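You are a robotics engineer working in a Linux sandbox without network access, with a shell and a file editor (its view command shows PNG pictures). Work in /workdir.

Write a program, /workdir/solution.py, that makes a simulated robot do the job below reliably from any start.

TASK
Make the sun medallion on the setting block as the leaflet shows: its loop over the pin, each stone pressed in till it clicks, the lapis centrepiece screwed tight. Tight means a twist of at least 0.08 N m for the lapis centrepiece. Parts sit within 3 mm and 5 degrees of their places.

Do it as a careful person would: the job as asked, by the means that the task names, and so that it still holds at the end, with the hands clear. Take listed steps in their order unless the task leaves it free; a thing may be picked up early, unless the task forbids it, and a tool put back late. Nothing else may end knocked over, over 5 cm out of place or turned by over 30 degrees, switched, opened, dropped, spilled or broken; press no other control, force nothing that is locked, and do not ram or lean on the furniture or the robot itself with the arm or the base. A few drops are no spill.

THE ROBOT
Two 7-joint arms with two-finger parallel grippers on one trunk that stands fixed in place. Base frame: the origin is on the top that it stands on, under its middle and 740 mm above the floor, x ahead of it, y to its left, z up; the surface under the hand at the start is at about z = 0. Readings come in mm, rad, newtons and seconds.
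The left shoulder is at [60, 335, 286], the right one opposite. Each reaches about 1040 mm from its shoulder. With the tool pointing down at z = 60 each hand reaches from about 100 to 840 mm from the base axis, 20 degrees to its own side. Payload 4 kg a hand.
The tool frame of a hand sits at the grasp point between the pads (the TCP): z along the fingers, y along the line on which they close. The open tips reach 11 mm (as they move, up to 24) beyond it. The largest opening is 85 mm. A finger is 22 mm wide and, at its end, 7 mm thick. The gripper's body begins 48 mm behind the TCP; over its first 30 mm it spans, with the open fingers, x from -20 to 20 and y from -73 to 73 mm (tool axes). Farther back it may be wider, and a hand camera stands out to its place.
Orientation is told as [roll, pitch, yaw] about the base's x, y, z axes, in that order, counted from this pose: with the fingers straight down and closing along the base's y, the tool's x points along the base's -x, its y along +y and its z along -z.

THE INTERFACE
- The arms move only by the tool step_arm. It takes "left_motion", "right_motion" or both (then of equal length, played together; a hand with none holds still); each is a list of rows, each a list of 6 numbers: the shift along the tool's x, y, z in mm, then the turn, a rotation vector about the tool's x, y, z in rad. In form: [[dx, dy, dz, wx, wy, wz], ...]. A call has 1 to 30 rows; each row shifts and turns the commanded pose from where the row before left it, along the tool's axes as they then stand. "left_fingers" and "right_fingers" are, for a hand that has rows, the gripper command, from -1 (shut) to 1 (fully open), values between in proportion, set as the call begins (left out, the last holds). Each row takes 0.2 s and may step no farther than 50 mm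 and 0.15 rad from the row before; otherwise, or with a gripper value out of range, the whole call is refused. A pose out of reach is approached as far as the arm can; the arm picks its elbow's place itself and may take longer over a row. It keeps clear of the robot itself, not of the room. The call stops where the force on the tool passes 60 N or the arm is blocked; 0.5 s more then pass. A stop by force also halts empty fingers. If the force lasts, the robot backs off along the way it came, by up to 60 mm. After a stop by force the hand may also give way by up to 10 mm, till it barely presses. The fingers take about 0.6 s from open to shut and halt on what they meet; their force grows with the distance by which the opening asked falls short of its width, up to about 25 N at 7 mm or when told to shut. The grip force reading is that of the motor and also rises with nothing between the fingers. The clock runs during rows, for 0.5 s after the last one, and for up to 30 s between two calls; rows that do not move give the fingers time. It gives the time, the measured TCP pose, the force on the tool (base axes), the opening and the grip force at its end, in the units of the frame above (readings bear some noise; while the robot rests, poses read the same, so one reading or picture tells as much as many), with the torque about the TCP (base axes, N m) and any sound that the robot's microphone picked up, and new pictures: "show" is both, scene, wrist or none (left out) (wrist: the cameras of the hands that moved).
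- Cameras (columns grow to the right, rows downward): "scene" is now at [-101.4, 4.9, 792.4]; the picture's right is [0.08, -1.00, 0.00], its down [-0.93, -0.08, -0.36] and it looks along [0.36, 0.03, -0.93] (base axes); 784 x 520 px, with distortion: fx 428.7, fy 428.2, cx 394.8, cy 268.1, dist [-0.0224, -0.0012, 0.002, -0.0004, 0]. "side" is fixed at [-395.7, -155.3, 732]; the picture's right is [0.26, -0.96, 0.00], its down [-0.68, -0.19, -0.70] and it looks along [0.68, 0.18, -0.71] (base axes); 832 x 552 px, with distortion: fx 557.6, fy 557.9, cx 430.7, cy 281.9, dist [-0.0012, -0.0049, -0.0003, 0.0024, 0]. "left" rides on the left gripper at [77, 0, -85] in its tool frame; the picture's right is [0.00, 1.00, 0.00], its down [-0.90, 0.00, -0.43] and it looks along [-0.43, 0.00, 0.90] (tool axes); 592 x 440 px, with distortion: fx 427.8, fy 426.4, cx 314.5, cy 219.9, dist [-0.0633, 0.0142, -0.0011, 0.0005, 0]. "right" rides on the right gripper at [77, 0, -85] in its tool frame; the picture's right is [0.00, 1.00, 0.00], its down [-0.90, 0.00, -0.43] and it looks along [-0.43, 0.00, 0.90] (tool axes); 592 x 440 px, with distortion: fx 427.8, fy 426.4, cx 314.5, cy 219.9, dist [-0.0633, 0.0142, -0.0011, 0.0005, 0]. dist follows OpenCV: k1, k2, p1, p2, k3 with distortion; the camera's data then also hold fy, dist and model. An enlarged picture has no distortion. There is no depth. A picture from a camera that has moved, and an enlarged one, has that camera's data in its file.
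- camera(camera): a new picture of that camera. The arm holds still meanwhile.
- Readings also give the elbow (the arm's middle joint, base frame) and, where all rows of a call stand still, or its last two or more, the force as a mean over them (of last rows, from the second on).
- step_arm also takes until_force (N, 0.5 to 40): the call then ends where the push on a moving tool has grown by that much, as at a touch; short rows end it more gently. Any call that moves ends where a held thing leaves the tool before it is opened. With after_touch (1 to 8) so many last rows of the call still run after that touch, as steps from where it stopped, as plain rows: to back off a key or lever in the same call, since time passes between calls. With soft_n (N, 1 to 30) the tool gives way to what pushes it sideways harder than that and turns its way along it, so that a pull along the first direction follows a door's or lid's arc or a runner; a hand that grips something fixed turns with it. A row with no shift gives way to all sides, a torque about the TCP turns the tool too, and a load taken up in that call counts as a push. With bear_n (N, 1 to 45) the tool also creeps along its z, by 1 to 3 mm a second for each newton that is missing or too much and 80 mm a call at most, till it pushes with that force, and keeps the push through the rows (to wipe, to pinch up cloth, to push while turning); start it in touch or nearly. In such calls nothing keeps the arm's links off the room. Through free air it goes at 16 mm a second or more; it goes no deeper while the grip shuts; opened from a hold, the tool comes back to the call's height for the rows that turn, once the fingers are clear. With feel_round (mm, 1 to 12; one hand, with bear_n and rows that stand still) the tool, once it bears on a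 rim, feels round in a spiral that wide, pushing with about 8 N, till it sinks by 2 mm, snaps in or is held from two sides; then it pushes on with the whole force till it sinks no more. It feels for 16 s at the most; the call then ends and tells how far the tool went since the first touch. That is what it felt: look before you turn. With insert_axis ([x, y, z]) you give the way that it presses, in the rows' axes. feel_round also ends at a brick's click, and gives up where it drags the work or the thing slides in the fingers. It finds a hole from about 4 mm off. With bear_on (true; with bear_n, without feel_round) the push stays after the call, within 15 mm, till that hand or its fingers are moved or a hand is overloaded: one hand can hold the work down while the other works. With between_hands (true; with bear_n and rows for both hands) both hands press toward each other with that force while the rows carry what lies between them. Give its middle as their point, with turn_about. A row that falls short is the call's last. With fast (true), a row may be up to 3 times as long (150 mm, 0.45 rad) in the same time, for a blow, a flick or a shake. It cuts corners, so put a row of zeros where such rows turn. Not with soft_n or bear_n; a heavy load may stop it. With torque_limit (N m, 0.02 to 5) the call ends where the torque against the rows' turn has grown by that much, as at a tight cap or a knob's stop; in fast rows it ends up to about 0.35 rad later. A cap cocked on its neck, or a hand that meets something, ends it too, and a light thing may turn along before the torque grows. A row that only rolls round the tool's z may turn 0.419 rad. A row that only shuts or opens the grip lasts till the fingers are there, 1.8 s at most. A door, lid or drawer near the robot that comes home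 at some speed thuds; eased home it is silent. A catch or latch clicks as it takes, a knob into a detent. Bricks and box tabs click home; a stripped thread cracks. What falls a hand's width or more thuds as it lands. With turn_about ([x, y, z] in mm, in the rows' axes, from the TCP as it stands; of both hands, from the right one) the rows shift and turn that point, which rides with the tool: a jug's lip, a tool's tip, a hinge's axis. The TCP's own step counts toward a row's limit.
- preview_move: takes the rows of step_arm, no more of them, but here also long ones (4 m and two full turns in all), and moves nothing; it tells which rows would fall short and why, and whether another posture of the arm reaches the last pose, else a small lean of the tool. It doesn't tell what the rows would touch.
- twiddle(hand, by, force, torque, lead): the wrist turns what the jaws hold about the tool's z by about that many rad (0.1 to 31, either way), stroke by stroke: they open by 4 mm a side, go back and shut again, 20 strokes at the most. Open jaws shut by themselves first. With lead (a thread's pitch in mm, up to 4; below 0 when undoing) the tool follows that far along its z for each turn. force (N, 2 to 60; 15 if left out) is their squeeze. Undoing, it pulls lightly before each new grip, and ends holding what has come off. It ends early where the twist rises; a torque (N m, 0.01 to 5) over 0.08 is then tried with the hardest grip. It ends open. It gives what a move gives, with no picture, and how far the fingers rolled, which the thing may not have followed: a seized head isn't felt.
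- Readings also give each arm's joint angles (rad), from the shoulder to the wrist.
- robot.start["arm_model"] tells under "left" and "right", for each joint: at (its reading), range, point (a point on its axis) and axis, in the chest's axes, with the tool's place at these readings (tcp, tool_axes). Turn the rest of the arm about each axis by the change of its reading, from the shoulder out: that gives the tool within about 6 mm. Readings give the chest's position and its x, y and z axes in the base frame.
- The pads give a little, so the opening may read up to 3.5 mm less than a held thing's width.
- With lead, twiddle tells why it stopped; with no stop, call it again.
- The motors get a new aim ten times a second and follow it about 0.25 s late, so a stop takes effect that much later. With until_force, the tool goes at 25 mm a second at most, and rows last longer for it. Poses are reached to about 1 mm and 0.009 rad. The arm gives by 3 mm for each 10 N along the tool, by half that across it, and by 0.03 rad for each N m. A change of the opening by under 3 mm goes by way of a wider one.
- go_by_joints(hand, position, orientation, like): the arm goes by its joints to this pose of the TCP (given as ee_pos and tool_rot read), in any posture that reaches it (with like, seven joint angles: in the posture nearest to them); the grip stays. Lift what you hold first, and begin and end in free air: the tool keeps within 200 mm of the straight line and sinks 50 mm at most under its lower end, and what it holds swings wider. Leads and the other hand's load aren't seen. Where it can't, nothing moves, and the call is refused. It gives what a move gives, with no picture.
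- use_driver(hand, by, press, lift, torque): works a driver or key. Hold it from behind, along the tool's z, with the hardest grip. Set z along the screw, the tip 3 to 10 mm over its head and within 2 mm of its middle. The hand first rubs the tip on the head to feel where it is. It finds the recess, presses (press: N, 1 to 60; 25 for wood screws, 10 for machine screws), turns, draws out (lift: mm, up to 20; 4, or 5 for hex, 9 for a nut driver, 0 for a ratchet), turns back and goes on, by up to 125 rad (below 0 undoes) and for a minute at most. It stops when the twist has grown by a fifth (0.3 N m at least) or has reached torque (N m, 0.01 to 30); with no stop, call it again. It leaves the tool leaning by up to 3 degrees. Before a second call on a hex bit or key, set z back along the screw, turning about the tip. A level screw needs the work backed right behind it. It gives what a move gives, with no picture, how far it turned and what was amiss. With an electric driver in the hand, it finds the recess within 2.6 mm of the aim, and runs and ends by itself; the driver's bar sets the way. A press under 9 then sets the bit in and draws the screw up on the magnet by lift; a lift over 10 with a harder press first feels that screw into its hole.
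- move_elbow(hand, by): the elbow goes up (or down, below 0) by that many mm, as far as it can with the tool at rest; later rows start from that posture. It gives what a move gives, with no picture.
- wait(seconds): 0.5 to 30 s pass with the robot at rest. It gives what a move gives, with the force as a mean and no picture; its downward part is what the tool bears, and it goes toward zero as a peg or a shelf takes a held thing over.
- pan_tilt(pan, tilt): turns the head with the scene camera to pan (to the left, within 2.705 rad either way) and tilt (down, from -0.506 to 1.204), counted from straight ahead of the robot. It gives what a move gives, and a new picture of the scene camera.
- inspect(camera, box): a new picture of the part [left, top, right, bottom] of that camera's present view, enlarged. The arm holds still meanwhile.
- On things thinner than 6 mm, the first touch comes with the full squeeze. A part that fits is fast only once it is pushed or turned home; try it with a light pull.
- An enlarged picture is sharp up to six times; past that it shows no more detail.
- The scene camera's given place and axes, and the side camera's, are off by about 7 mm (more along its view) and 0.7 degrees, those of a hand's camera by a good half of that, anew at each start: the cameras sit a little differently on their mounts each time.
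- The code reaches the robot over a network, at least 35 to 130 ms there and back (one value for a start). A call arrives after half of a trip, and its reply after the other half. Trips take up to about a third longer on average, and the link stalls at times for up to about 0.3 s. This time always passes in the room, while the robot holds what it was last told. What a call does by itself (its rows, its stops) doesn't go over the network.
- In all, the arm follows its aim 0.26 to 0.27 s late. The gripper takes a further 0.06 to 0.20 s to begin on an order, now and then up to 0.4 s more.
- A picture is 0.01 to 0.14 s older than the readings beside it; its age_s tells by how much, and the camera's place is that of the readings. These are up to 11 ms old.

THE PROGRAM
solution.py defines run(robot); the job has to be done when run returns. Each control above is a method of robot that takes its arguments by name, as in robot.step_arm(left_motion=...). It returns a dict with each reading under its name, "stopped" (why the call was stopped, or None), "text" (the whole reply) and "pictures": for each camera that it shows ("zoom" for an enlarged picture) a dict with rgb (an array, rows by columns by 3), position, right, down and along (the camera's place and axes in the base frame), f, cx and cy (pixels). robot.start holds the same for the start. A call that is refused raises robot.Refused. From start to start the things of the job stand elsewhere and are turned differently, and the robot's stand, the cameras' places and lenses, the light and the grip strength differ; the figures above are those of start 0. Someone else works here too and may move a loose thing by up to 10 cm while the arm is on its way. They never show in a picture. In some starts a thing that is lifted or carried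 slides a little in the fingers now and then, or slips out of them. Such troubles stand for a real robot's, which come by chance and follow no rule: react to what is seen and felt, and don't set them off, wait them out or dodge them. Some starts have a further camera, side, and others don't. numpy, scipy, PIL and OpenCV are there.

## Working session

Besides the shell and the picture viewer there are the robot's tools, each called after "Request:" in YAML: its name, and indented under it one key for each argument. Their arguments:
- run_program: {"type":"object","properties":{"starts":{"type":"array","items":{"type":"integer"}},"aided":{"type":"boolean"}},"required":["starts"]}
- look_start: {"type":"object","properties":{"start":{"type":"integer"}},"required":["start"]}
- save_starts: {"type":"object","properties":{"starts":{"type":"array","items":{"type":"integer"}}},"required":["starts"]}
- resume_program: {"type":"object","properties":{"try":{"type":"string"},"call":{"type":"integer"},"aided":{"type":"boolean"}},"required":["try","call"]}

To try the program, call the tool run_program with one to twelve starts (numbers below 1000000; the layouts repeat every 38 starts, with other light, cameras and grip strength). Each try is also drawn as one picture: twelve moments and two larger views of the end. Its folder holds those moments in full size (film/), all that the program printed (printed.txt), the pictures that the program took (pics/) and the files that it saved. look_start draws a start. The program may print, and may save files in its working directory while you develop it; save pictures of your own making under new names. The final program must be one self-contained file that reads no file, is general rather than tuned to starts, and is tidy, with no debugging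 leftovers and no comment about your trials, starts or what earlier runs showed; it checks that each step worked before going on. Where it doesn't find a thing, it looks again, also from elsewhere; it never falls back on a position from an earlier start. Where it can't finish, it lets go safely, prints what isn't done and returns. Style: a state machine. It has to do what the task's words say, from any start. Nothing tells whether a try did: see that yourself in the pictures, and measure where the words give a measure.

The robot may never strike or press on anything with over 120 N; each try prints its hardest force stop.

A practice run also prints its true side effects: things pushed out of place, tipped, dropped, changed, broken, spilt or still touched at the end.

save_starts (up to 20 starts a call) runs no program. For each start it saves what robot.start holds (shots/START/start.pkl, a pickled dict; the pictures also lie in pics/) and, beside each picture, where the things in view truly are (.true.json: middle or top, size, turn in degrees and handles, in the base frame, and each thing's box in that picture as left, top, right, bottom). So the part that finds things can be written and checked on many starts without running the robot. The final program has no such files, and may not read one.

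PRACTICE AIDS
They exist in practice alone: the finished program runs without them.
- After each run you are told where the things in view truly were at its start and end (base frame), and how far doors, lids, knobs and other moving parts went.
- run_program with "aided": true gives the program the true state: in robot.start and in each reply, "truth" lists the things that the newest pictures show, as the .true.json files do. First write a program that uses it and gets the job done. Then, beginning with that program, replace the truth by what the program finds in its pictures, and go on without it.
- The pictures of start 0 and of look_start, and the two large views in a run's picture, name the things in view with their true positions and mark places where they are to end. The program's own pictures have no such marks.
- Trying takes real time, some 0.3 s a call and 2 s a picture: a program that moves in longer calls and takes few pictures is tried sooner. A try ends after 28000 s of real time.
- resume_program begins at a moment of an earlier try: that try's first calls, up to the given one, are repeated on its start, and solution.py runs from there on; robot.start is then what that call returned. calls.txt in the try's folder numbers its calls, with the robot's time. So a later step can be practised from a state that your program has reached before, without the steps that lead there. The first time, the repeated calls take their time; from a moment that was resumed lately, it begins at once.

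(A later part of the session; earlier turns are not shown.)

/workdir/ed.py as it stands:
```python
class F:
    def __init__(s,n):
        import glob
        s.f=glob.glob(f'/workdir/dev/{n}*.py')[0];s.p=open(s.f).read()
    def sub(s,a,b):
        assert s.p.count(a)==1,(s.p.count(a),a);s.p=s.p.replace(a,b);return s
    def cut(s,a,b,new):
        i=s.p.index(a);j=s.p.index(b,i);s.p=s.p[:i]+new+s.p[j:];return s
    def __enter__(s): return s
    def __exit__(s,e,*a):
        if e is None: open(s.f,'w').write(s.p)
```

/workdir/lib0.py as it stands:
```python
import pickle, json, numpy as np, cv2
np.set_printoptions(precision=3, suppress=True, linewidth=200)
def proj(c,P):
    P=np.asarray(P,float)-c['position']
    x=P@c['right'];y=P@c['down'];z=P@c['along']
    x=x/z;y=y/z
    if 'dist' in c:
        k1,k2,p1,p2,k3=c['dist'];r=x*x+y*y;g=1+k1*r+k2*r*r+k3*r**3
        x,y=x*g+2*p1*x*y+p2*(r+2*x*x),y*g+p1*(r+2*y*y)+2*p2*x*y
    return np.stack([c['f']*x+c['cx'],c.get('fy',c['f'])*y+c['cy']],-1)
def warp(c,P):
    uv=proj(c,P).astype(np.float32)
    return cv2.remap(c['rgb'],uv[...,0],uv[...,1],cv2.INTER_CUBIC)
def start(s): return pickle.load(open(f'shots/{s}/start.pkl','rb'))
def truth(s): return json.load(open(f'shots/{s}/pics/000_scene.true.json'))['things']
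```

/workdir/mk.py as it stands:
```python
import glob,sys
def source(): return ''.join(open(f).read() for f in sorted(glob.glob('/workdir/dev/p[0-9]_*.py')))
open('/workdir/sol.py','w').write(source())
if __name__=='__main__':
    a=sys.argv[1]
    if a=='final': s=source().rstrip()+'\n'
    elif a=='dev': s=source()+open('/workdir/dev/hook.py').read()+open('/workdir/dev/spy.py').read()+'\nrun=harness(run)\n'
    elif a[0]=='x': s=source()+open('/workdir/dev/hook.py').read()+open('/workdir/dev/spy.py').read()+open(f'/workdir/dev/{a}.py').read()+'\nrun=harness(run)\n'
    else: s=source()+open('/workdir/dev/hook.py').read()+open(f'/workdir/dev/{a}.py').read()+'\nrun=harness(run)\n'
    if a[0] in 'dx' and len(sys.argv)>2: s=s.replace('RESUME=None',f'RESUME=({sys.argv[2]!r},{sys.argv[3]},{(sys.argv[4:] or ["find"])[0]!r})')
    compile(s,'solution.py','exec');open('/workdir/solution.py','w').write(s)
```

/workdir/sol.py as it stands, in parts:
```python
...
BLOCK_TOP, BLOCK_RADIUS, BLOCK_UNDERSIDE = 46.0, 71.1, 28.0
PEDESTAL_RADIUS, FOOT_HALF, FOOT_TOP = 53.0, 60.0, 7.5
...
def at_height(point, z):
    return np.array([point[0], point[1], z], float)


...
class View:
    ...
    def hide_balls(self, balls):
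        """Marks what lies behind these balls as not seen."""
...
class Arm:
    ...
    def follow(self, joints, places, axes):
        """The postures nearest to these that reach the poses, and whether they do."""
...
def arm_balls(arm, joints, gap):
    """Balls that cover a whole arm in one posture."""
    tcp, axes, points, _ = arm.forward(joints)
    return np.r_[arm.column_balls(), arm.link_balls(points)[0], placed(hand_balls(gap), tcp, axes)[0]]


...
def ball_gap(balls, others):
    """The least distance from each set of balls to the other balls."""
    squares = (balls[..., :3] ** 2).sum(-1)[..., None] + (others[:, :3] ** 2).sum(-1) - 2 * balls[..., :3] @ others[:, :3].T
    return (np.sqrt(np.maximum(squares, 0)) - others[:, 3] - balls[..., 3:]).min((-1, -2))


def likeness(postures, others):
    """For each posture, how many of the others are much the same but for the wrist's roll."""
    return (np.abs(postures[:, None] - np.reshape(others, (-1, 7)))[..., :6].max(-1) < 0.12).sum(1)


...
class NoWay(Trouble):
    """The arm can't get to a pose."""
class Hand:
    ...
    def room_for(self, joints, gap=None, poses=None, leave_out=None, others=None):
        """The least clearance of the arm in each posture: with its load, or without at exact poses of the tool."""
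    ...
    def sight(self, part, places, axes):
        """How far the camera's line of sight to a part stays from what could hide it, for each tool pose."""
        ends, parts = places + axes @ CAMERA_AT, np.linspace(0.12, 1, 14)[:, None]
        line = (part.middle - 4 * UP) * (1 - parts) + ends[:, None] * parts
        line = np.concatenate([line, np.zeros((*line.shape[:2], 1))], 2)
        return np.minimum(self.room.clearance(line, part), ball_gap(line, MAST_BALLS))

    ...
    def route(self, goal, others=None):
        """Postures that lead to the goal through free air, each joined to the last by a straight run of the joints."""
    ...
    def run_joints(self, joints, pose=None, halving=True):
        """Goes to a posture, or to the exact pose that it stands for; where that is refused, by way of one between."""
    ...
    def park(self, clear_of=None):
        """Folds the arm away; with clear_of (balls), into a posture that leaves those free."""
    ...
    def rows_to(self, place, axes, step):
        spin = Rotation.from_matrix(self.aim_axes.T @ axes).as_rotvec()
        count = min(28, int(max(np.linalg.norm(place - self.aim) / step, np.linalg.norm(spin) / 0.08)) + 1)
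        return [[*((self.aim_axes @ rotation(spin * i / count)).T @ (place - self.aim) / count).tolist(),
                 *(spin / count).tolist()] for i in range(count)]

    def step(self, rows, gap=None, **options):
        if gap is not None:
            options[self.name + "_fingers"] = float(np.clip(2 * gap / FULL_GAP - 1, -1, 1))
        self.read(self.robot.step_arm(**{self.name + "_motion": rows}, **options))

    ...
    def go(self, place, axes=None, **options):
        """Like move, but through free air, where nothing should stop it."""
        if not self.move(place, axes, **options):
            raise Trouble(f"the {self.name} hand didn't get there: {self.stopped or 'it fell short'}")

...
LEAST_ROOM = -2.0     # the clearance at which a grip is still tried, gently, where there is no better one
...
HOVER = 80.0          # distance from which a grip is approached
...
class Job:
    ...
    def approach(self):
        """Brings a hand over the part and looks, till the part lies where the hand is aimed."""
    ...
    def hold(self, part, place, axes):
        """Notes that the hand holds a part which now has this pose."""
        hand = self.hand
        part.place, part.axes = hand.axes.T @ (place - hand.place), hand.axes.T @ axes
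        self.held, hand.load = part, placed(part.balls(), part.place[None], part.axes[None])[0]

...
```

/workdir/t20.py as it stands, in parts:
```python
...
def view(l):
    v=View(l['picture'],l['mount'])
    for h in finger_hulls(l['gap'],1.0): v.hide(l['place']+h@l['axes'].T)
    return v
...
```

```bash
cd /workdir/dev && sed -n 401,800p p6_job.py
```

```text
            self.room.hide_in(view)
            middle, axis, fit, kind = pose_gem([view], part.kind, part.middle, True)
        if fit < GEM_FIT:
            return False
        if kind != part.kind and axis[2] > 0.97:
            self.room.loose.append(Part(kind, at_height(middle, 0.0), 4.0))
            self.room.loose[-1].examined = True
            return False
        part.lay(middle, axis)
        part.examined = True
        return True

    def grasp(self):
        """Goes down to the part, looks once more from just above it, grips it and lifts it."""
        hand, part, grip = self.hand, self.part, self.grip
        self.grasps += 1
        if self.grasps > 12:
            raise Hopeless(f"the {part.kind} can't be brought to its place")
        above = (max(part.top, part.width) + 4) * grip.back
        hand.go(grip.place + above, gap=grip.gap, rest=2)
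        middle, axis, tipped = part.middle, part.axes[:, 2], part.tipped
        if not self.examine(part):
            self.forget(part)
            self.last_seen = middle
            raise Trouble(f"the {part.kind} isn't where it was")
        if part.axes[:, 2] @ axis < 0.96 or part.tipped != tipped:
            hand.go(grip.place + HOVER * grip.back)
            return self.approach
        place = grip.place + part.middle - middle
        if level_distance(place, grip.place) > 1.5:
            hand.go(place + above)
        if hand.lower(place, 4.0) and hand.place[2] > place[2] + 2:
            raise Trouble(f"the fingers met something on the way to the {part.kind}")
        hand.set_gap(0.0)
        self.room.loose.remove(part)
        if not (hand.holding if part.tipped else abs(hand.gap - part.width + 0.5) < 2.5):
            self.last_seen = part.middle
            hand.set_gap(grip.gap)
            raise Trouble(f"the fingers didn't close on the {part.kind}")
        self.hold(part, part.place, part.axes)
        away = np.zeros(3)
        if part.kind == "plate":
            away = 10 * radial(np.arctan2(*(part.place - self.room.block)[1::-1]))
            hand.go(place + 24 * grip.back, step=8.0)
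        hand.go(place + HOVER * grip.back + away, step=14.0)
        self.check_hold()
        if part.kind == "plate":
            return self.lay_plate
        return self.put_down if part.tipped or abs(grip.axes[2, 0]) > 0.05 else self.carry_gem

    def hold(self, part, place, axes):
        """Notes that the hand holds a part which now has this pose."""
        hand = self.hand
        part.place, part.axes = hand.axes.T @ (place - hand.place), hand.axes.T @ axes
        self.held, hand.load = part, placed(part.balls(), part.place[None], part.axes[None])[0]

    def held_pose(self):
        return self.hand.place + self.hand.axes @ self.held.place, self.hand.axes @ self.held.axes

    def check_hold(self):
        if not self.hand.holding:
            raise Trouble(f"the {self.held.kind} left the fingers")

    def release(self):
        """Notes that the held part stays where it is; gives it, with its pose in the base frame."""
        part = self.held
        part.place, part.axes = self.held_pose()
        self.held, self.hand.load = None, np.zeros((0, 4))
        return part

    def let_go(self, spare):
        """Opens the fingers a little and gives the part."""
        part = self.release()
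        self.hand.set_gap(part.width + spare)
        return part

    def put_down(self):
        """Sets the held part on a free spot of the table near the block, as nearly upright as the tool can lean."""
        hand, part, room = self.hand, self.held, self.room
        spots = np.concatenate([at_height(room.block, 0.0) + (r + part.radius) * radial(YAWS) for r in (115, 150, 190, 240)])
        free = room.clearance(np.c_[spots + 5 * UP, np.full(len(spots), part.radius)][:, None])
        spots = spots[(free > 30) & (spots[:, 0] > 120 + part.radius) & ((room.leaflet.foot - spots) @ room.leaflet.back > 90)]
        # The other hand should be able to take over there.
        shared = np.array([250 < level_distance(spot, hand.other.arm.shoulder) < 640 for spot in spots])
        x, y, z = part.axes[:, 2]
        needed = 0.0 if abs(y) > 0.7 else wrap(np.arctan2(x, -z) - 1) + 1
        for lean in np.clip(needed, *MOST_LEAN) * np.array([1.0, 0.87, 0.74] if part.tipped and len(spots) else [1.0] * bool(len(spots))):
            axes = np.array([tool_axes(yaw, lean) for yaw in YAWS[::2] for _ in spots])
            places = np.tile(spots, (len(YAWS[::2]), 1)) + part.depth(axes[0] @ part.axes[:, 2]) * UP - axes @ part.middle
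            joints, clear = hand.try_poses(places, axes, [HOVER, 0], part.width + 11, None, True)
            if clear.max() > 3:
                break
        else:
            raise Hopeless(f"there is no free spot for the {part.kind}")
        worth = np.minimum(clear, 20) / 10 - hand.effort(joints) + 2 * np.tile(shared, len(YAWS[::2]))
        best = np.argmax(np.where(clear > 3, worth, -np.inf))
        hand.travel(places[best] + HOVER * UP, axes[best], joints[best], 0.0 if lean else HOVER)
        hand.go(places[best] + 12 * UP)
        self.check_hold()
        hand.lower(places[best] - 8 * UP, 3.0)
        self.let_go(11)
        part.tipped = part.axes[2, 2] < 0.8
        part.place, part.axes, part.doubt = at_height(part.middle, 0.0), np.eye(3), 6.0
        room.loose.append(part)
        hand.go(hand.aim + HOVER * UP)
        return self.find

    # ------------------------------------------------------------------------ the leaflet's steps

    def step_done(self):
        self.steps.pop(0)
        self.setbacks, self.grasps = 0, 0
        for hand in self.hands:
            hand.refused, hand.in_the_way = [], []
        return self.press_home

    def measure_held_plate(self):
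        self.check_hold()
        place, axes, fit = fit_plate(self.hand.look(), *self.held_pose(), True, (6.0, 3.0, 1.5, 0.8, 0.6))
        if fit < 0.4:
            raise Trouble("the plate in the hand isn't seen clearly")
        self.hold(self.held, place, axes)

    def plate_grip(self, height):
        """The tool's pose that brings the held plate this high over its place on the block."""
        axes = turn(self.room.block_turn) @ self.held.axes.T
        return self.room.block + height * UP - axes @ self.held.place, axes

    def lay_plate(self):
        """Lowers the plate onto the block with its loop over the pin."""
        hand, room = self.hand, self.room
        place, axes = self.plate_grip(28)
        joints, clear = hand.try_poses(place, axes, [0])
        if clear[0] < 0:
            raise Trouble("the plate can't be brought over the block in this grip")
        hand.travel(place, axes, joints[0], 28)
        hand.settle()
        for _ in range(4):
            self.measure_held_plate()
            hand.go(*self.plate_grip(12), step=5.0, rest=1)
            self.check_hold()
            hand.lower(self.plate_grip(-5)[0], 4.0)
            self.measure_held_plate()
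            place, axes = self.held_pose()
            if place[2] < BLOCK_TOP + 1.5 and axes[2, 2] > np.cos(0.04):
                break
            hand.go(hand.aim + 14 * UP, step=5.0, rest=2)
        else:
            raise Trouble("the plate doesn't go down over the pins")
        room.plate = self.let_go(11)
        room.plate.place, room.plate.axes = at_height(place, BLOCK_TOP), turn(np.arctan2(axes[1, 0], axes[0, 0]))
        hand.go(hand.aim + 40 * UP, step=10.0, rest=1)
        if not self.measure_medallion(hand.look()):
            room.plate, self.last_seen = None, room.block
            raise Trouble("the plate doesn't lie in its place")
        return self.step_done()

    def measure_medallion(self, view):
        """Measures the plate on the block, where it has a little play; tells whether it is in its place."""
        room = self.room
        place, axes, fit = fit_plate(view, room.plate.place, room.plate.axes, False, (2.5, 1.2, 0.7))
        twist = wrap(np.arctan2(axes[1, 0], axes[0, 0]) - room.block_turn)
        if fit < 0.35 or level_distance(place, room.block) > 2.8 or abs(twist) > np.radians(4.5):
            return False
        room.plate.place, room.plate.axes = place, axes
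        return True

    def seat_axes(self, seat):
        """Upright tool axes for working at a seat: the fingers close toward the plate's middle, clear of its neighbours."""
        bearing = np.arctan2(*(seat - self.room.plate.place)[1::-1])
        return np.array([tool_axes(bearing + side + nudge) for side in (-np.pi / 2, np.pi / 2) for nudge in (0, -0.13, 0.13)])

    def ways_to_set(self, hand, foot):
        """Tool poses that set the present gem with its foot so in the tool frame: places, axes, postures over them, clearances."""
        lapis = self.kind == "lapis"
        goal = self.target()[0] + lapis * (THREAD_START - HUB_TOP) * UP
        axes = np.array([tool_axes(yaw) for yaw in YAWS]) if lapis else self.seat_axes(goal)
        places, lift = goal - axes @ foot, BLOCK_TOP + STUD_TOP + 14 - goal[2]
        return places + lift * UP, axes, *hand.try_poses(places, axes, [lift, 0], 34 if lapis else 22, self.room.plate)

    def carry_gem(self):
        """Brings the held gem over its place, with the fingers turned clear of what is already there."""
        hand, lapis = self.hand, self.held.kind == "lapis"
        places, axes, joints, clear = self.ways_to_set(hand, self.held.place)
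        if clear.max() <= LEAST_ROOM:
            return self.put_down
        # For the lapis the wrist's roll must have room for the strokes.
        worth = -np.abs(joints[:, 6] + hand.arm.side) if lapis else np.minimum(clear, 5) - hand.effort(joints) / 2
        best = np.argmax(np.where(clear > LEAST_ROOM, worth, -np.inf))
        hand.travel(places[best], axes[best], joints[best], 30.0)
        self.check_hold()
        return self.start_thread if lapis else self.press_stone

    def misfit(self, height=None):
        """Looks at the held gem and its place in one picture; gives the level shift that brings it there.

        A height tells how far over the block its foot is known to stand.
        """
        hand, gem = self.hand, self.held
        self.check_hold()
        view = hand.look()
        if not self.measure_medallion(view):
            raise Trouble("the plate isn't seen in its place")
        view.clear[:] = 255
        foot = self.held_pose()[0] if height is None else at_height(self.held_pose()[0], BLOCK_TOP + height)
        middle, _ = fit_gem(view, gem.kind, foot + gem.top / 2 * UP, (6.0, 0.8), hand.axes.T[:2])
        self.hold(gem, middle - gem.top / 2 * UP, np.eye(3))
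        return at_height(self.target()[0] - middle, 0.0)

    def foot_height(self):
        return self.held_pose()[0][2] - BLOCK_TOP

    def over_target(self, height):
        """The TCP's place that brings the held gem's foot this high over the block, above its place."""
        return at_height(self.target()[0], BLOCK_TOP + height) - self.hand.aim_axes @ self.held.place

    def press_stone(self):
        """Lines the stone up with its cup and presses it in till it clicks."""
        hand = self.hand
        hand.go(self.over_target(SEAT_RIM + 5), step=8.0, rest=2)
        aim = hand.place + self.misfit()
        hand.heard("snap")
        for _ in range(4):
            if level_distance(aim, hand.aim) > 0.7:
                hand.go(at_height(aim, self.over_target(SEAT_RIM + 3)[2]), rest=1)
            hand.lower(at_height(aim, self.over_target(SEAT_FLOOR - 6)[2]), 6.0)
            self.check_hold()
            in_cup = self.foot_height() < SEAT_RIM - 2
            if in_cup and "snap" not in hand.sounds:
                hand.lower(hand.aim - 9 * UP, 14.0)
            if in_cup or "snap" in hand.sounds:
                break
            aim = aim + self.misfit(SEAT_RIM)
            hand.go(hand.aim + 5 * UP)
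        else:
            raise Trouble(f"the {self.kind} doesn't go into its cup")
        stone = self.let_go(6)
        hand.go(hand.aim + 32 * UP, step=11.0)
        return self.stone_set(stone, hand.heard("snap") > 0)

    def stone_set(self, stone, clicked):
        stone.place, stone.axes, stone.step = self.target()[0], np.eye(3), self.steps[0]
        self.room.fitted.append(stone)
        self.unclicked += not clicked
        return self.step_done()

    def press_on(self, gem, force):
        """Presses on a gem of the medallion with the shut fingertips; gives how far it stood above its place."""
        axes = self.seat_axes(gem.place)
        place = gem.place + (gem.top + tip_reach(0)) * UP
        for hand in (self.hand, self.hand.other):
            joints, clear = hand.try_poses(np.tile(place, (len(axes), 1)), axes, [20, 0], 0.0, gem)
            if clear.max() > LEAST_ROOM:
                break
        else:
            raise Trouble(f"no hand can press on the {gem.kind}")
        best = np.argmax(np.minimum(clear, 5) - hand.effort(joints) / 2)
        self.hand = hand
        hand.set_gap(0.0)
        hand.travel(place + 20 * UP, axes[best], joints[best], 20.0)
        hand.lower(place - 8 * UP, 3.0)
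        proud = hand.place[2] - place[2]
        if force and "snap" not in hand.sounds:
            hand.lower(hand.aim - 16 * UP, force)
        hand.go(place + 30 * UP, step=11.0)
        return proud

    def press_home(self):
        """Presses on the stones, the last one first, while one of them hasn't clicked or was heard to come loose."""
        stones = [gem for gem in self.room.fitted if gem.kind != "lapis"]
        self.unclicked += sum(hand.heard("pop") for hand in self.hands)
        for force in (12.0, 22.0):
            for stone in sorted(stones, key=lambda stone: level_distance(stone.place, stones[-1].place)):
                if self.unclicked > 0:
                    self.press_on(stone, force)
                    self.unclicked -= self.hand.heard("snap")
        if self.unclicked > 0:
            self.unclicked = 0
            print("A stone gives no click.")
            return self.inspect
        return self.find if self.steps else self.inspect

    def start_thread(self):
        """Sets the lapis on the stud and gives it a first turn."""
        hand = self.hand
        hand.go(self.over_target(STUD_TOP + 5), step=8.0, rest=2)
        aim = hand.place + self.misfit()
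        for _ in range(5):
            hand.go(at_height(aim, self.over_target(STUD_TOP + 3)[2]), rest=1)
            hand.lower(at_height(aim, self.over_target(HUB_TOP)[2]), 4.0)
            shift = self.misfit()
            if np.linalg.norm(shift) < 0.9:
                break
            aim = aim + shift
            hand.go(hand.aim + 4 * UP)
        else:
            raise Trouble("the lapis doesn't go onto the stud")
        hand.go(hand.aim - 0.7 * UP)
        lapis = self.release()
        lapis.place, lapis.axes, lapis.step = self.target()[0], np.eye(3), self.steps[0]
        self.room.fitted.append(lapis)
        self.turned = 0.0
        self.twiddle(2 * np.pi, 1.0)
        return self.tighten

    def twiddle(self, by, lead):
        """Turns the lapis stroke by stroke; tells whether it came to take the torque."""
        hand = self.hand
        reply = self.robot.twiddle(hand=hand.name, by=by, force=20.0, torque=TIGHT_TORQUE, lead=lead)
        hand.read(reply)
        hand.aim, hand.aim_axes = hand.place, hand.axes
        self.turned += reply["fingers rolled"]
        return bool(hand.stopped) and "torque asked" in hand.stopped

    def tighten(self):
        """Screws the lapis down till it takes the torque, with the fingertips above the stones, and feels that it is down."""
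        hand, lapis = self.hand, self.room.fitted[-1]
        for _ in range(3):
            hand.move(at_height(lapis.place, BLOCK_TOP + SEAT_FLOOR + 16.5 + tip_reach(28)), rest=2)
            if self.twiddle(20.0, 0.2):
                hand.go(hand.aim + 45 * UP, step=11.0)
                self.press_on(lapis, 0.0)
                return self.step_done()
        raise Hopeless("the lapis doesn't come tight")

    def inspect(self):
        """Looks the medallion over; a gem that isn't in its place is done again."""
        room = self.room
        self.hand.set_gap(FULL_GAP)
        plate_seen, missing = False, room.fitted
        for stand in STANDS if self.hand.joints[6] < 0 else STANDS[::-1]:
            view = self.look_at_block(room.block, *stand) if missing or not plate_seen else None
            if view is not None:
                plate_seen |= self.measure_medallion(view)
                missing = [gem for gem in missing if kind_at(view, gem.place + (gem.top - 3) * UP, 4.0) != gem.kind]
        if not plate_seen:
            raise Hopeless("the plate isn't seen in its place")
        if missing:
            self.steps[:0] = [gem.step for gem in missing]
            room.fitted = [gem for gem in room.fitted if gem not in missing]
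            self.last_seen = self.dropped_at = room.block
            raise Trouble(f"a {missing[0].kind} isn't seen in its place")
        if self.steps:
            return self.find
        print("The medallion is finished.")
        return self.withdraw

    def withdraw(self):
        try:
            for hand in self.hands:
                hand.park()
        except Trouble as trouble:
            print(f"An arm stays over the table: {trouble}")
        return None

    # ------------------------------------------------------------------------ when things go wrong

    def rise(self):
        """Draws the hand back to where it is clear of everything on the table."""
        hand = self.hand
        if hand.place[2] < 110:
            back = -hand.aim_axes[:, 2] if self.held is None and hand.place[2] < 70 else UP
            hand.move(hand.aim + back * min(HOVER, (115 - hand.place[2]) / back[2]), step=10.0)

    def recover(self):
        """Gets the hand clear, empty, and takes the present step up again."""
        hand = self.hand
        if not all(hand.calibrated for hand in self.hands):
            return self.survey if self.room.block_turn is None else self.calibrate
        if self.steps and self.kind == "lapis" and len(self.room.fitted) > len(SEATS):
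            return self.tighten
        if self.held is not None:
            hand.set_gap(0.0)
            if not hand.holding:
                self.last_seen = self.dropped_at = self.release().middle
                self.room.outlines = []
                hand.read(self.robot.wait(seconds=2.0))
        self.rise()
        return self.press_home if self.held is None else self.put_down

    def give_up(self):
        """Sets down what is held, gets the hands clear and tells what isn't done."""
        try:
            self.rise()
            if self.held is not None and self.hand.holding:
                self.put_down()
        except (Trouble, Hopeless, self.robot.Refused):
            if self.held is not None:
                self.hand.move(at_height(self.hand.aim, 15.0), step=6.0, until_force=3.0)
                self.let_go(11)
            self.rise()
        print("Not done: " + (", ".join(kind for kind, _ in self.steps) or "the last check"))
        return self.withdraw


def run(robot):
    Job(robot).work()
```

```bash
cd /workdir && cat > /tmp/e.py <<'EOF'
import sys; sys.path.insert(0,'/workdir')
from ed import F
with F('p2') as f:
    f.cut('    def project(self, points):','    def hide_balls(self, balls):','''    def pixels(self, slopes):
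        """The pixels of rays, given by their slopes against the camera's axis."""
        x, y = np.clip(slopes[..., 0], -2.2, 2.2), np.clip(slopes[..., 1], -2.2, 2.2)
        if self.dist is not None:
            k1, k2, p1, p2, _ = self.dist
            r = np.minimum(x * x + y * y, 1.6)
            gain = 1 + k1 * r + k2 * r * r
            x, y = x * gain + 2 * p1 * x * y + p2 * (r + 2 * x * x), y * gain + p1 * (r + 2 * y * y) + 2 * p2 * x * y
        return np.stack([x, y], -1) * self.focal + self.centre

    def project(self, points):
        local = (np.asarray(points, float) - self.origin) @ self.axes
        return self.pixels(local[..., :2] / np.maximum(local[..., 2:], 1.0))

    def hide(self, corners):
        """Marks what lies behind a convex body as not seen."""
        local = (corners - self.origin) @ self.axes
        ahead, behind = local[local[:, 2] > 10, None], local[local[:, 2] <= 10]
        if len(ahead):
            cuts = ahead + (behind - ahead) * (ahead[..., 2:] - 10) / (ahead[..., 2:] - behind[:, 2:])
            local = np.r_[ahead[:, 0], cuts.reshape(-1, 3)]
            hull = cv2.convexHull(np.float32(local[:, :2] / local[:, 2:]))[:, 0]
            border = np.linspace(hull, np.roll(hull, -1, 0), int(6 * np.ptp(hull, axis=0).max()) + 2, axis=1)
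            cv2.fillPoly(self.clear, [np.int32(np.round(self.pixels(border.reshape(-1, 2))))], 0)

''')
with F('p5') as f:
    f.sub('''            view.hide(np.r_[self.block + BLOCK_RADIUS * ring, at_height(self.block, 0) + 55 * ring])
''','''            view.hide(np.concatenate([at_height(self.block, z) + radius * ring for z, radius in
                                      ((BLOCK_TOP, BLOCK_RADIUS), (BLOCK_UNDERSIDE, BLOCK_RADIUS))]))
            view.hide(np.concatenate([at_height(self.block, z) + (PEDESTAL_RADIUS + 2) * ring for z in (0, BLOCK_UNDERSIDE)]))
''')
    f.cut('    def park(self, clear_of=None):','    def rows_to(self','''    def park(self, clear_of=None):
        """Folds the arm away; with clear_of (balls), into a posture that leaves those free.

        Tells whether it is content: False if it is in their way and can't get to a posture that would be better.
        """
        def gap(joints):
            if clear_of is None:
                return 45.0
            balls = arm_balls(self.arm, joints, self.gap)[9:]
            return min(45.0, ball_gap(balls, clear_of), ball_gap(balls[:6], clear_of) - 15)

        now = gap(self.joints) if self.parked else -np.inf
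        if now > 25:
            return True
        rests = self.rests()
        rests[:, 6] = np.clip(self.joints[6], -2.0, 2.0)
        rests = rests[self.room_for(rests) > 10]
        worth = np.array([gap(rest) for rest in rests]) - 40 * likeness(rests, self.in_the_way)
        now -= 40 * likeness(self.joints[None], self.in_the_way)[0]
        free = np.flatnonzero((worth > now + 3) & (self.room_for(rests, others=self.other.balls()) > 10))
        for best in free[np.argsort(-worth[free], kind="stable")[:3]]:
            try:
                for joints in self.route(rests[best], self.other.balls()):
                    self.parked = False
                    self.run_joints(joints)
            except NoWay:
                continue
            self.parked, now = True, worth[best]
            break
        if not self.parked:
            raise NoWay(f"the {self.name} arm can't be folded away")
        return now > min(0.0, worth.max() - 8)

    def travel(self, place, axes, joints, reach_on=0.0):
        """Goes through free air to a pose, with the other arm out of the way, also of a further approach."""
        try:
            self.other.park()
            last = self.arm.follow(joints, place + reach_on * axes[:, 2], axes)[0][0]
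            while True:
                way = self.route(joints)
                swept = np.concatenate([np.linspace(a, b, 5) for a, b in zip([self.joints] + way, way + [last])])
                swept = np.concatenate([arm_balls(self.arm, posture, self.gap)[9:] for posture in swept])
                if self.other.park(swept) or self.parked:
                    break
                self.park()
            self.parked = False
            for stop in way[:-1]:
                self.run_joints(stop)
            self.run_joints(joints, (place, axes))
        except NoWay:
            self.refused.append(joints)
            self.other.in_the_way.append(self.other.joints)
            raise

''')
with F('p6') as f:
    f.sub('''self.gap, self.back = hand, place, axes, joints, gap, back
''','''self.gap, self.back = hand, place, axes, joints, gap, back

    def resembles(self, other):
        return (self.hand is other.hand and np.linalg.norm(self.place - other.place) < 15
                and np.abs(self.axes - other.axes).max() < 0.3)
''')
    f.sub('''        self.setbacks, self.grasps = 0, 0  # in the present step
''','''        self.setbacks, self.grasps = 0, 0  # in the present step
        self.failed = []                   # the grips that didn't get hold of a part, in the present step
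''')
    f.sub('''for lift in (HOVER, 24)])''','''for lift in (HOVER, 20)])''')
    f.sub('''                    if room[i] > need:
                        options.append((worth[i], grip))
                    tight.append((room[i] + 0.7 * stays[i], grip))
''','''                    failures = sum(grip.resembles(other) for other in self.failed)
                    if room[i] > need and sight[i] > 6 and not failures:
                        options.append((worth[i], grip))
                    tight.append((min(room[i], sight[i] - 2, 4.0) + 0.7 * stays[i] - 10 * failures, grip))
''')
    f.sub('tight = [(LEAST_ROOM, None)]','tight = [(-np.inf, None)]')
    f.sub('''        above = (max(part.top, part.width) + 4) * grip.back
''','''        self.failed.append(grip)
        above = (max(part.top, part.width) + 4) * grip.back
''')
    f.sub('''            hand.go(grip.place + HOVER * grip.back)
            return self.approach
''','''            self.failed.pop()
            hand.go(grip.place + HOVER * grip.back)
            return self.approach
''')
    f.sub('''        self.hold(part, part.place, part.axes)
        away''','''        self.failed.pop()
        self.hold(part, part.place, part.axes)
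        away''')
    f.sub('''        self.setbacks, self.grasps = 0, 0
        for hand''','''        self.setbacks, self.grasps, self.failed = 0, 0, []
        for hand''')
EOF
python3 /tmp/e.py && python3 mk.py dev && cat t17.py | head -60
```

```text
import mk,time,sys
from sol import *
from lib0 import start,truth
from t11 import Fake
np.set_printoptions(precision=1,suppress=True,linewidth=200)
def setup(s):
    d=start(s);T=truth(s);r=Fake(d);job=Job(r);room=job.room
    tl=T[-1];f=np.radians(tl['yaw']+90);room.leaflet=Leaflet(np.array(tl['centre'])-radial(f)*96.5,f)
    v=View(d['pictures']['scene']);B=find_block(v,np.array([300,0.]),420)
    G=find_gems(v,np.array([200,0.]),560,1.5);off=[]
    for t in T[1:-1]:
        off+=[p[:2]-t['centre'][:2] for k,p in G if k and t['name'].startswith(k) and level_distance(p,t['centre'])<45]
    room.block=at_height(B[:2]-np.median(off,0),46);room.block_turn=f
    room.loose=[Part(t['name'].split()[0],at_height(t['centre'],0),1.) for t in T[1:-1]]
    p=Part('plate',at_height(T[0]['centre'],0),1.);p.axes=turn(np.radians(T[0]['yaw']+90));room.loose.append(p)
    for h in job.hands[::-1]: h.park();h.calibrated=True
    return job
if __name__=='__main__':
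  for s in ([int(a) for a in sys.argv[1:]] or range(38)):
    job=setup(s);room=job.room;out='';t0=time.time()
    while job.steps:
        p=job.candidates()[0];g=job.choose_grip(p)
        if g is None: out+=f' NONE:{p.kind[:3]}{p.place[:2]}'
        else:
            lean=np.degrees(np.arcsin(abs(g.axes[2,0])));out+=f" {g.hand.name[0]}"+(f"{lean:.0f}{p.place[:2]}" if lean>1 else '')+('t' if g.gap-p.width<7 else '')+('s' if abs((p.place-g.place)@g.axes[:,0])>4 and lean<1 else '')
            h=job.hand=g.hand;h.gap=h.robot.st[h.name+'_finger_gap']=g.gap
            try:
                h.travel(g.place+80*g.back,g.axes,g.joints,80)
                if p.kind!='plate':
                    room.loose.remove(p);h.place,h.axes=g.place,g.axes;h.gap=p.width;job.hold(p,p.place,p.axes);job.check_hold=lambda:None
                    if lean>1: p.place=np.array([0,0,29.]);p.axes=TOOL_DOWN
                    h.robot.st[h.name+'_finger_gap']=p.width
                    out+='P'*(job.carry_gem().__name__=='put_down')
            except Trouble as e: out+=f'<{e}>'
            h.load=np.zeros((0,4))
        if p in room.loose: room.loose.remove(p)
        p.place,p.axes=job.target()
        if p.kind=='plate': room.plate=p
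        else: room.fitted.append(p)
        job.steps.pop(0)
    print(s,out,f'{time.time()-t0:.1f}s',flush=True)
```

```bash
cd /workdir && grep -h -i "robot's body" runs/023_start25/trace.txt | cut -c1-420 | head -4; grep -n "Setback" runs/023_start25/printed.txt | head; (timeout 500 python3 t17.py 0 3 8 17 25 34 | cut -c1-220)
```

```text
[135]   step_ l t255.2 p[140.2, -283.8, 89.7] r[0.0, -0.202, -2.618] F[-0.5, 0.7, -0.1] T[-0.02, 0.01, 0.0] g26.8/0.0 q7 -1.808 {'left_fingers': -0.388235294117647}  ["left hand out of reach, approached as far as the arm can: row 2 (row 2: the arm would meet the robot's body; short by 19.0 mm and 0.0 rad)"]
[136]   step_ l t256.1 p[140.3, -283.8, 92.2] r[0.0, -0.202, -2.618] F[-0.2, 0.1, 0.2] T[0.0, 0.01, 0.0] g26.8/0.1 q7 -1.808   ["left hand out of reach, approached as far as the arm can: row 1 (row 1: the arm would meet the robot's body; short by 6.0 mm and 0.0 rad)"]
[139]   step_ l t258.7 p[139.3, -282.4, 88.4] r[0.0, -0.202, -2.618] F[0.1, -0.6, -0.3] T[-0.05, -0.02, -0.02] g26.8/0.0 q7 -1.806 {'left_fingers': -0.388235294117647}  ["left hand out of reach, approached as far as the arm can: row 2 (row 2: the arm would meet the robot's body; short by 20.0 mm and 0.0 rad)"]
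[143]   step_ l t262.4 p[139.3, -282.9, 83.4] r[0.0, -0.202, -2.618] F[-0.4, 0.2, 0.4] T[-0.01, -0.01, 0.03] g26.8/0.0 q7 -1.803 {'left_fingers': -0.388235294117647}  ["left hand out of reach, approached as far as the arm can: row 2 (row 2: the arm would meet the robot's body; short by 14.0 mm and 0.0 rad)"]
1:[135] Setback: the left hand didn't get there: it fell short
2:[139] Setback: the left hand didn't get there: it fell short
3:[143] Setback: the left hand didn't get there: it fell short
4:[147] Setback: the left hand didn't get there: it fell short
5:[151] Setback: the left hand didn't get there: it fell short
6:[155] Setback: the left hand didn't get there: it fell short
7:[159] Setback: the left hand didn't get there: it fell short
8:[163] Setback: the left hand didn't get there: it fell short
9:[167] Setback: the left hand didn't get there: it fell short
10:[171] Setback: the left hand didn't get there: it fell short
0  r l l r r20[-111.  -10.] l11[ 154. -279.] l l l r 4.1s
3  l l l l l r ls l l11[  46. -231.] l 1.2s
8  r r r r r11[213. 114.] r r r r l11[278. 454.] 1.3s
17  r11[217. 376.] l l l l r l r r r11[ 73. 238.] 1.1s
25  r r r r r l11[ 126. -291.] l20[398. -42.] l l l 1.7s
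34  r11[263. 375.] r r r r r r r r29[215. 207.] r 9.0s
```

```bash
cd /workdir && cat > /tmp/e.py <<'EOF'
import sys; sys.path.insert(0,'/workdir')
from ed import F
with F('p5') as f:
    f.sub('''            self.refused.append(joints)
            self.other.in_the_way.append(self.other.joints)
            raise
''','''            self.note_refusal(joints)
            raise

    def note_refusal(self, joints):
        self.refused.append(joints)
        self.other.in_the_way.append(self.other.joints)
''')
    f.sub('''        way = place - self.aim
        self.step(self.rows_to(place, axes, step) + [[0.0] * 6] * rest, **options)
''','''        way, joints = place - self.aim, self.joints
        self.step(self.rows_to(place, axes, step) + [[0.0] * 6] * rest, **options)
        if self.fell_short:
            self.note_refusal(joints)
''')
EOF
python3 /tmp/e.py && python3 mk.py dev
```

```text
(no output)
```

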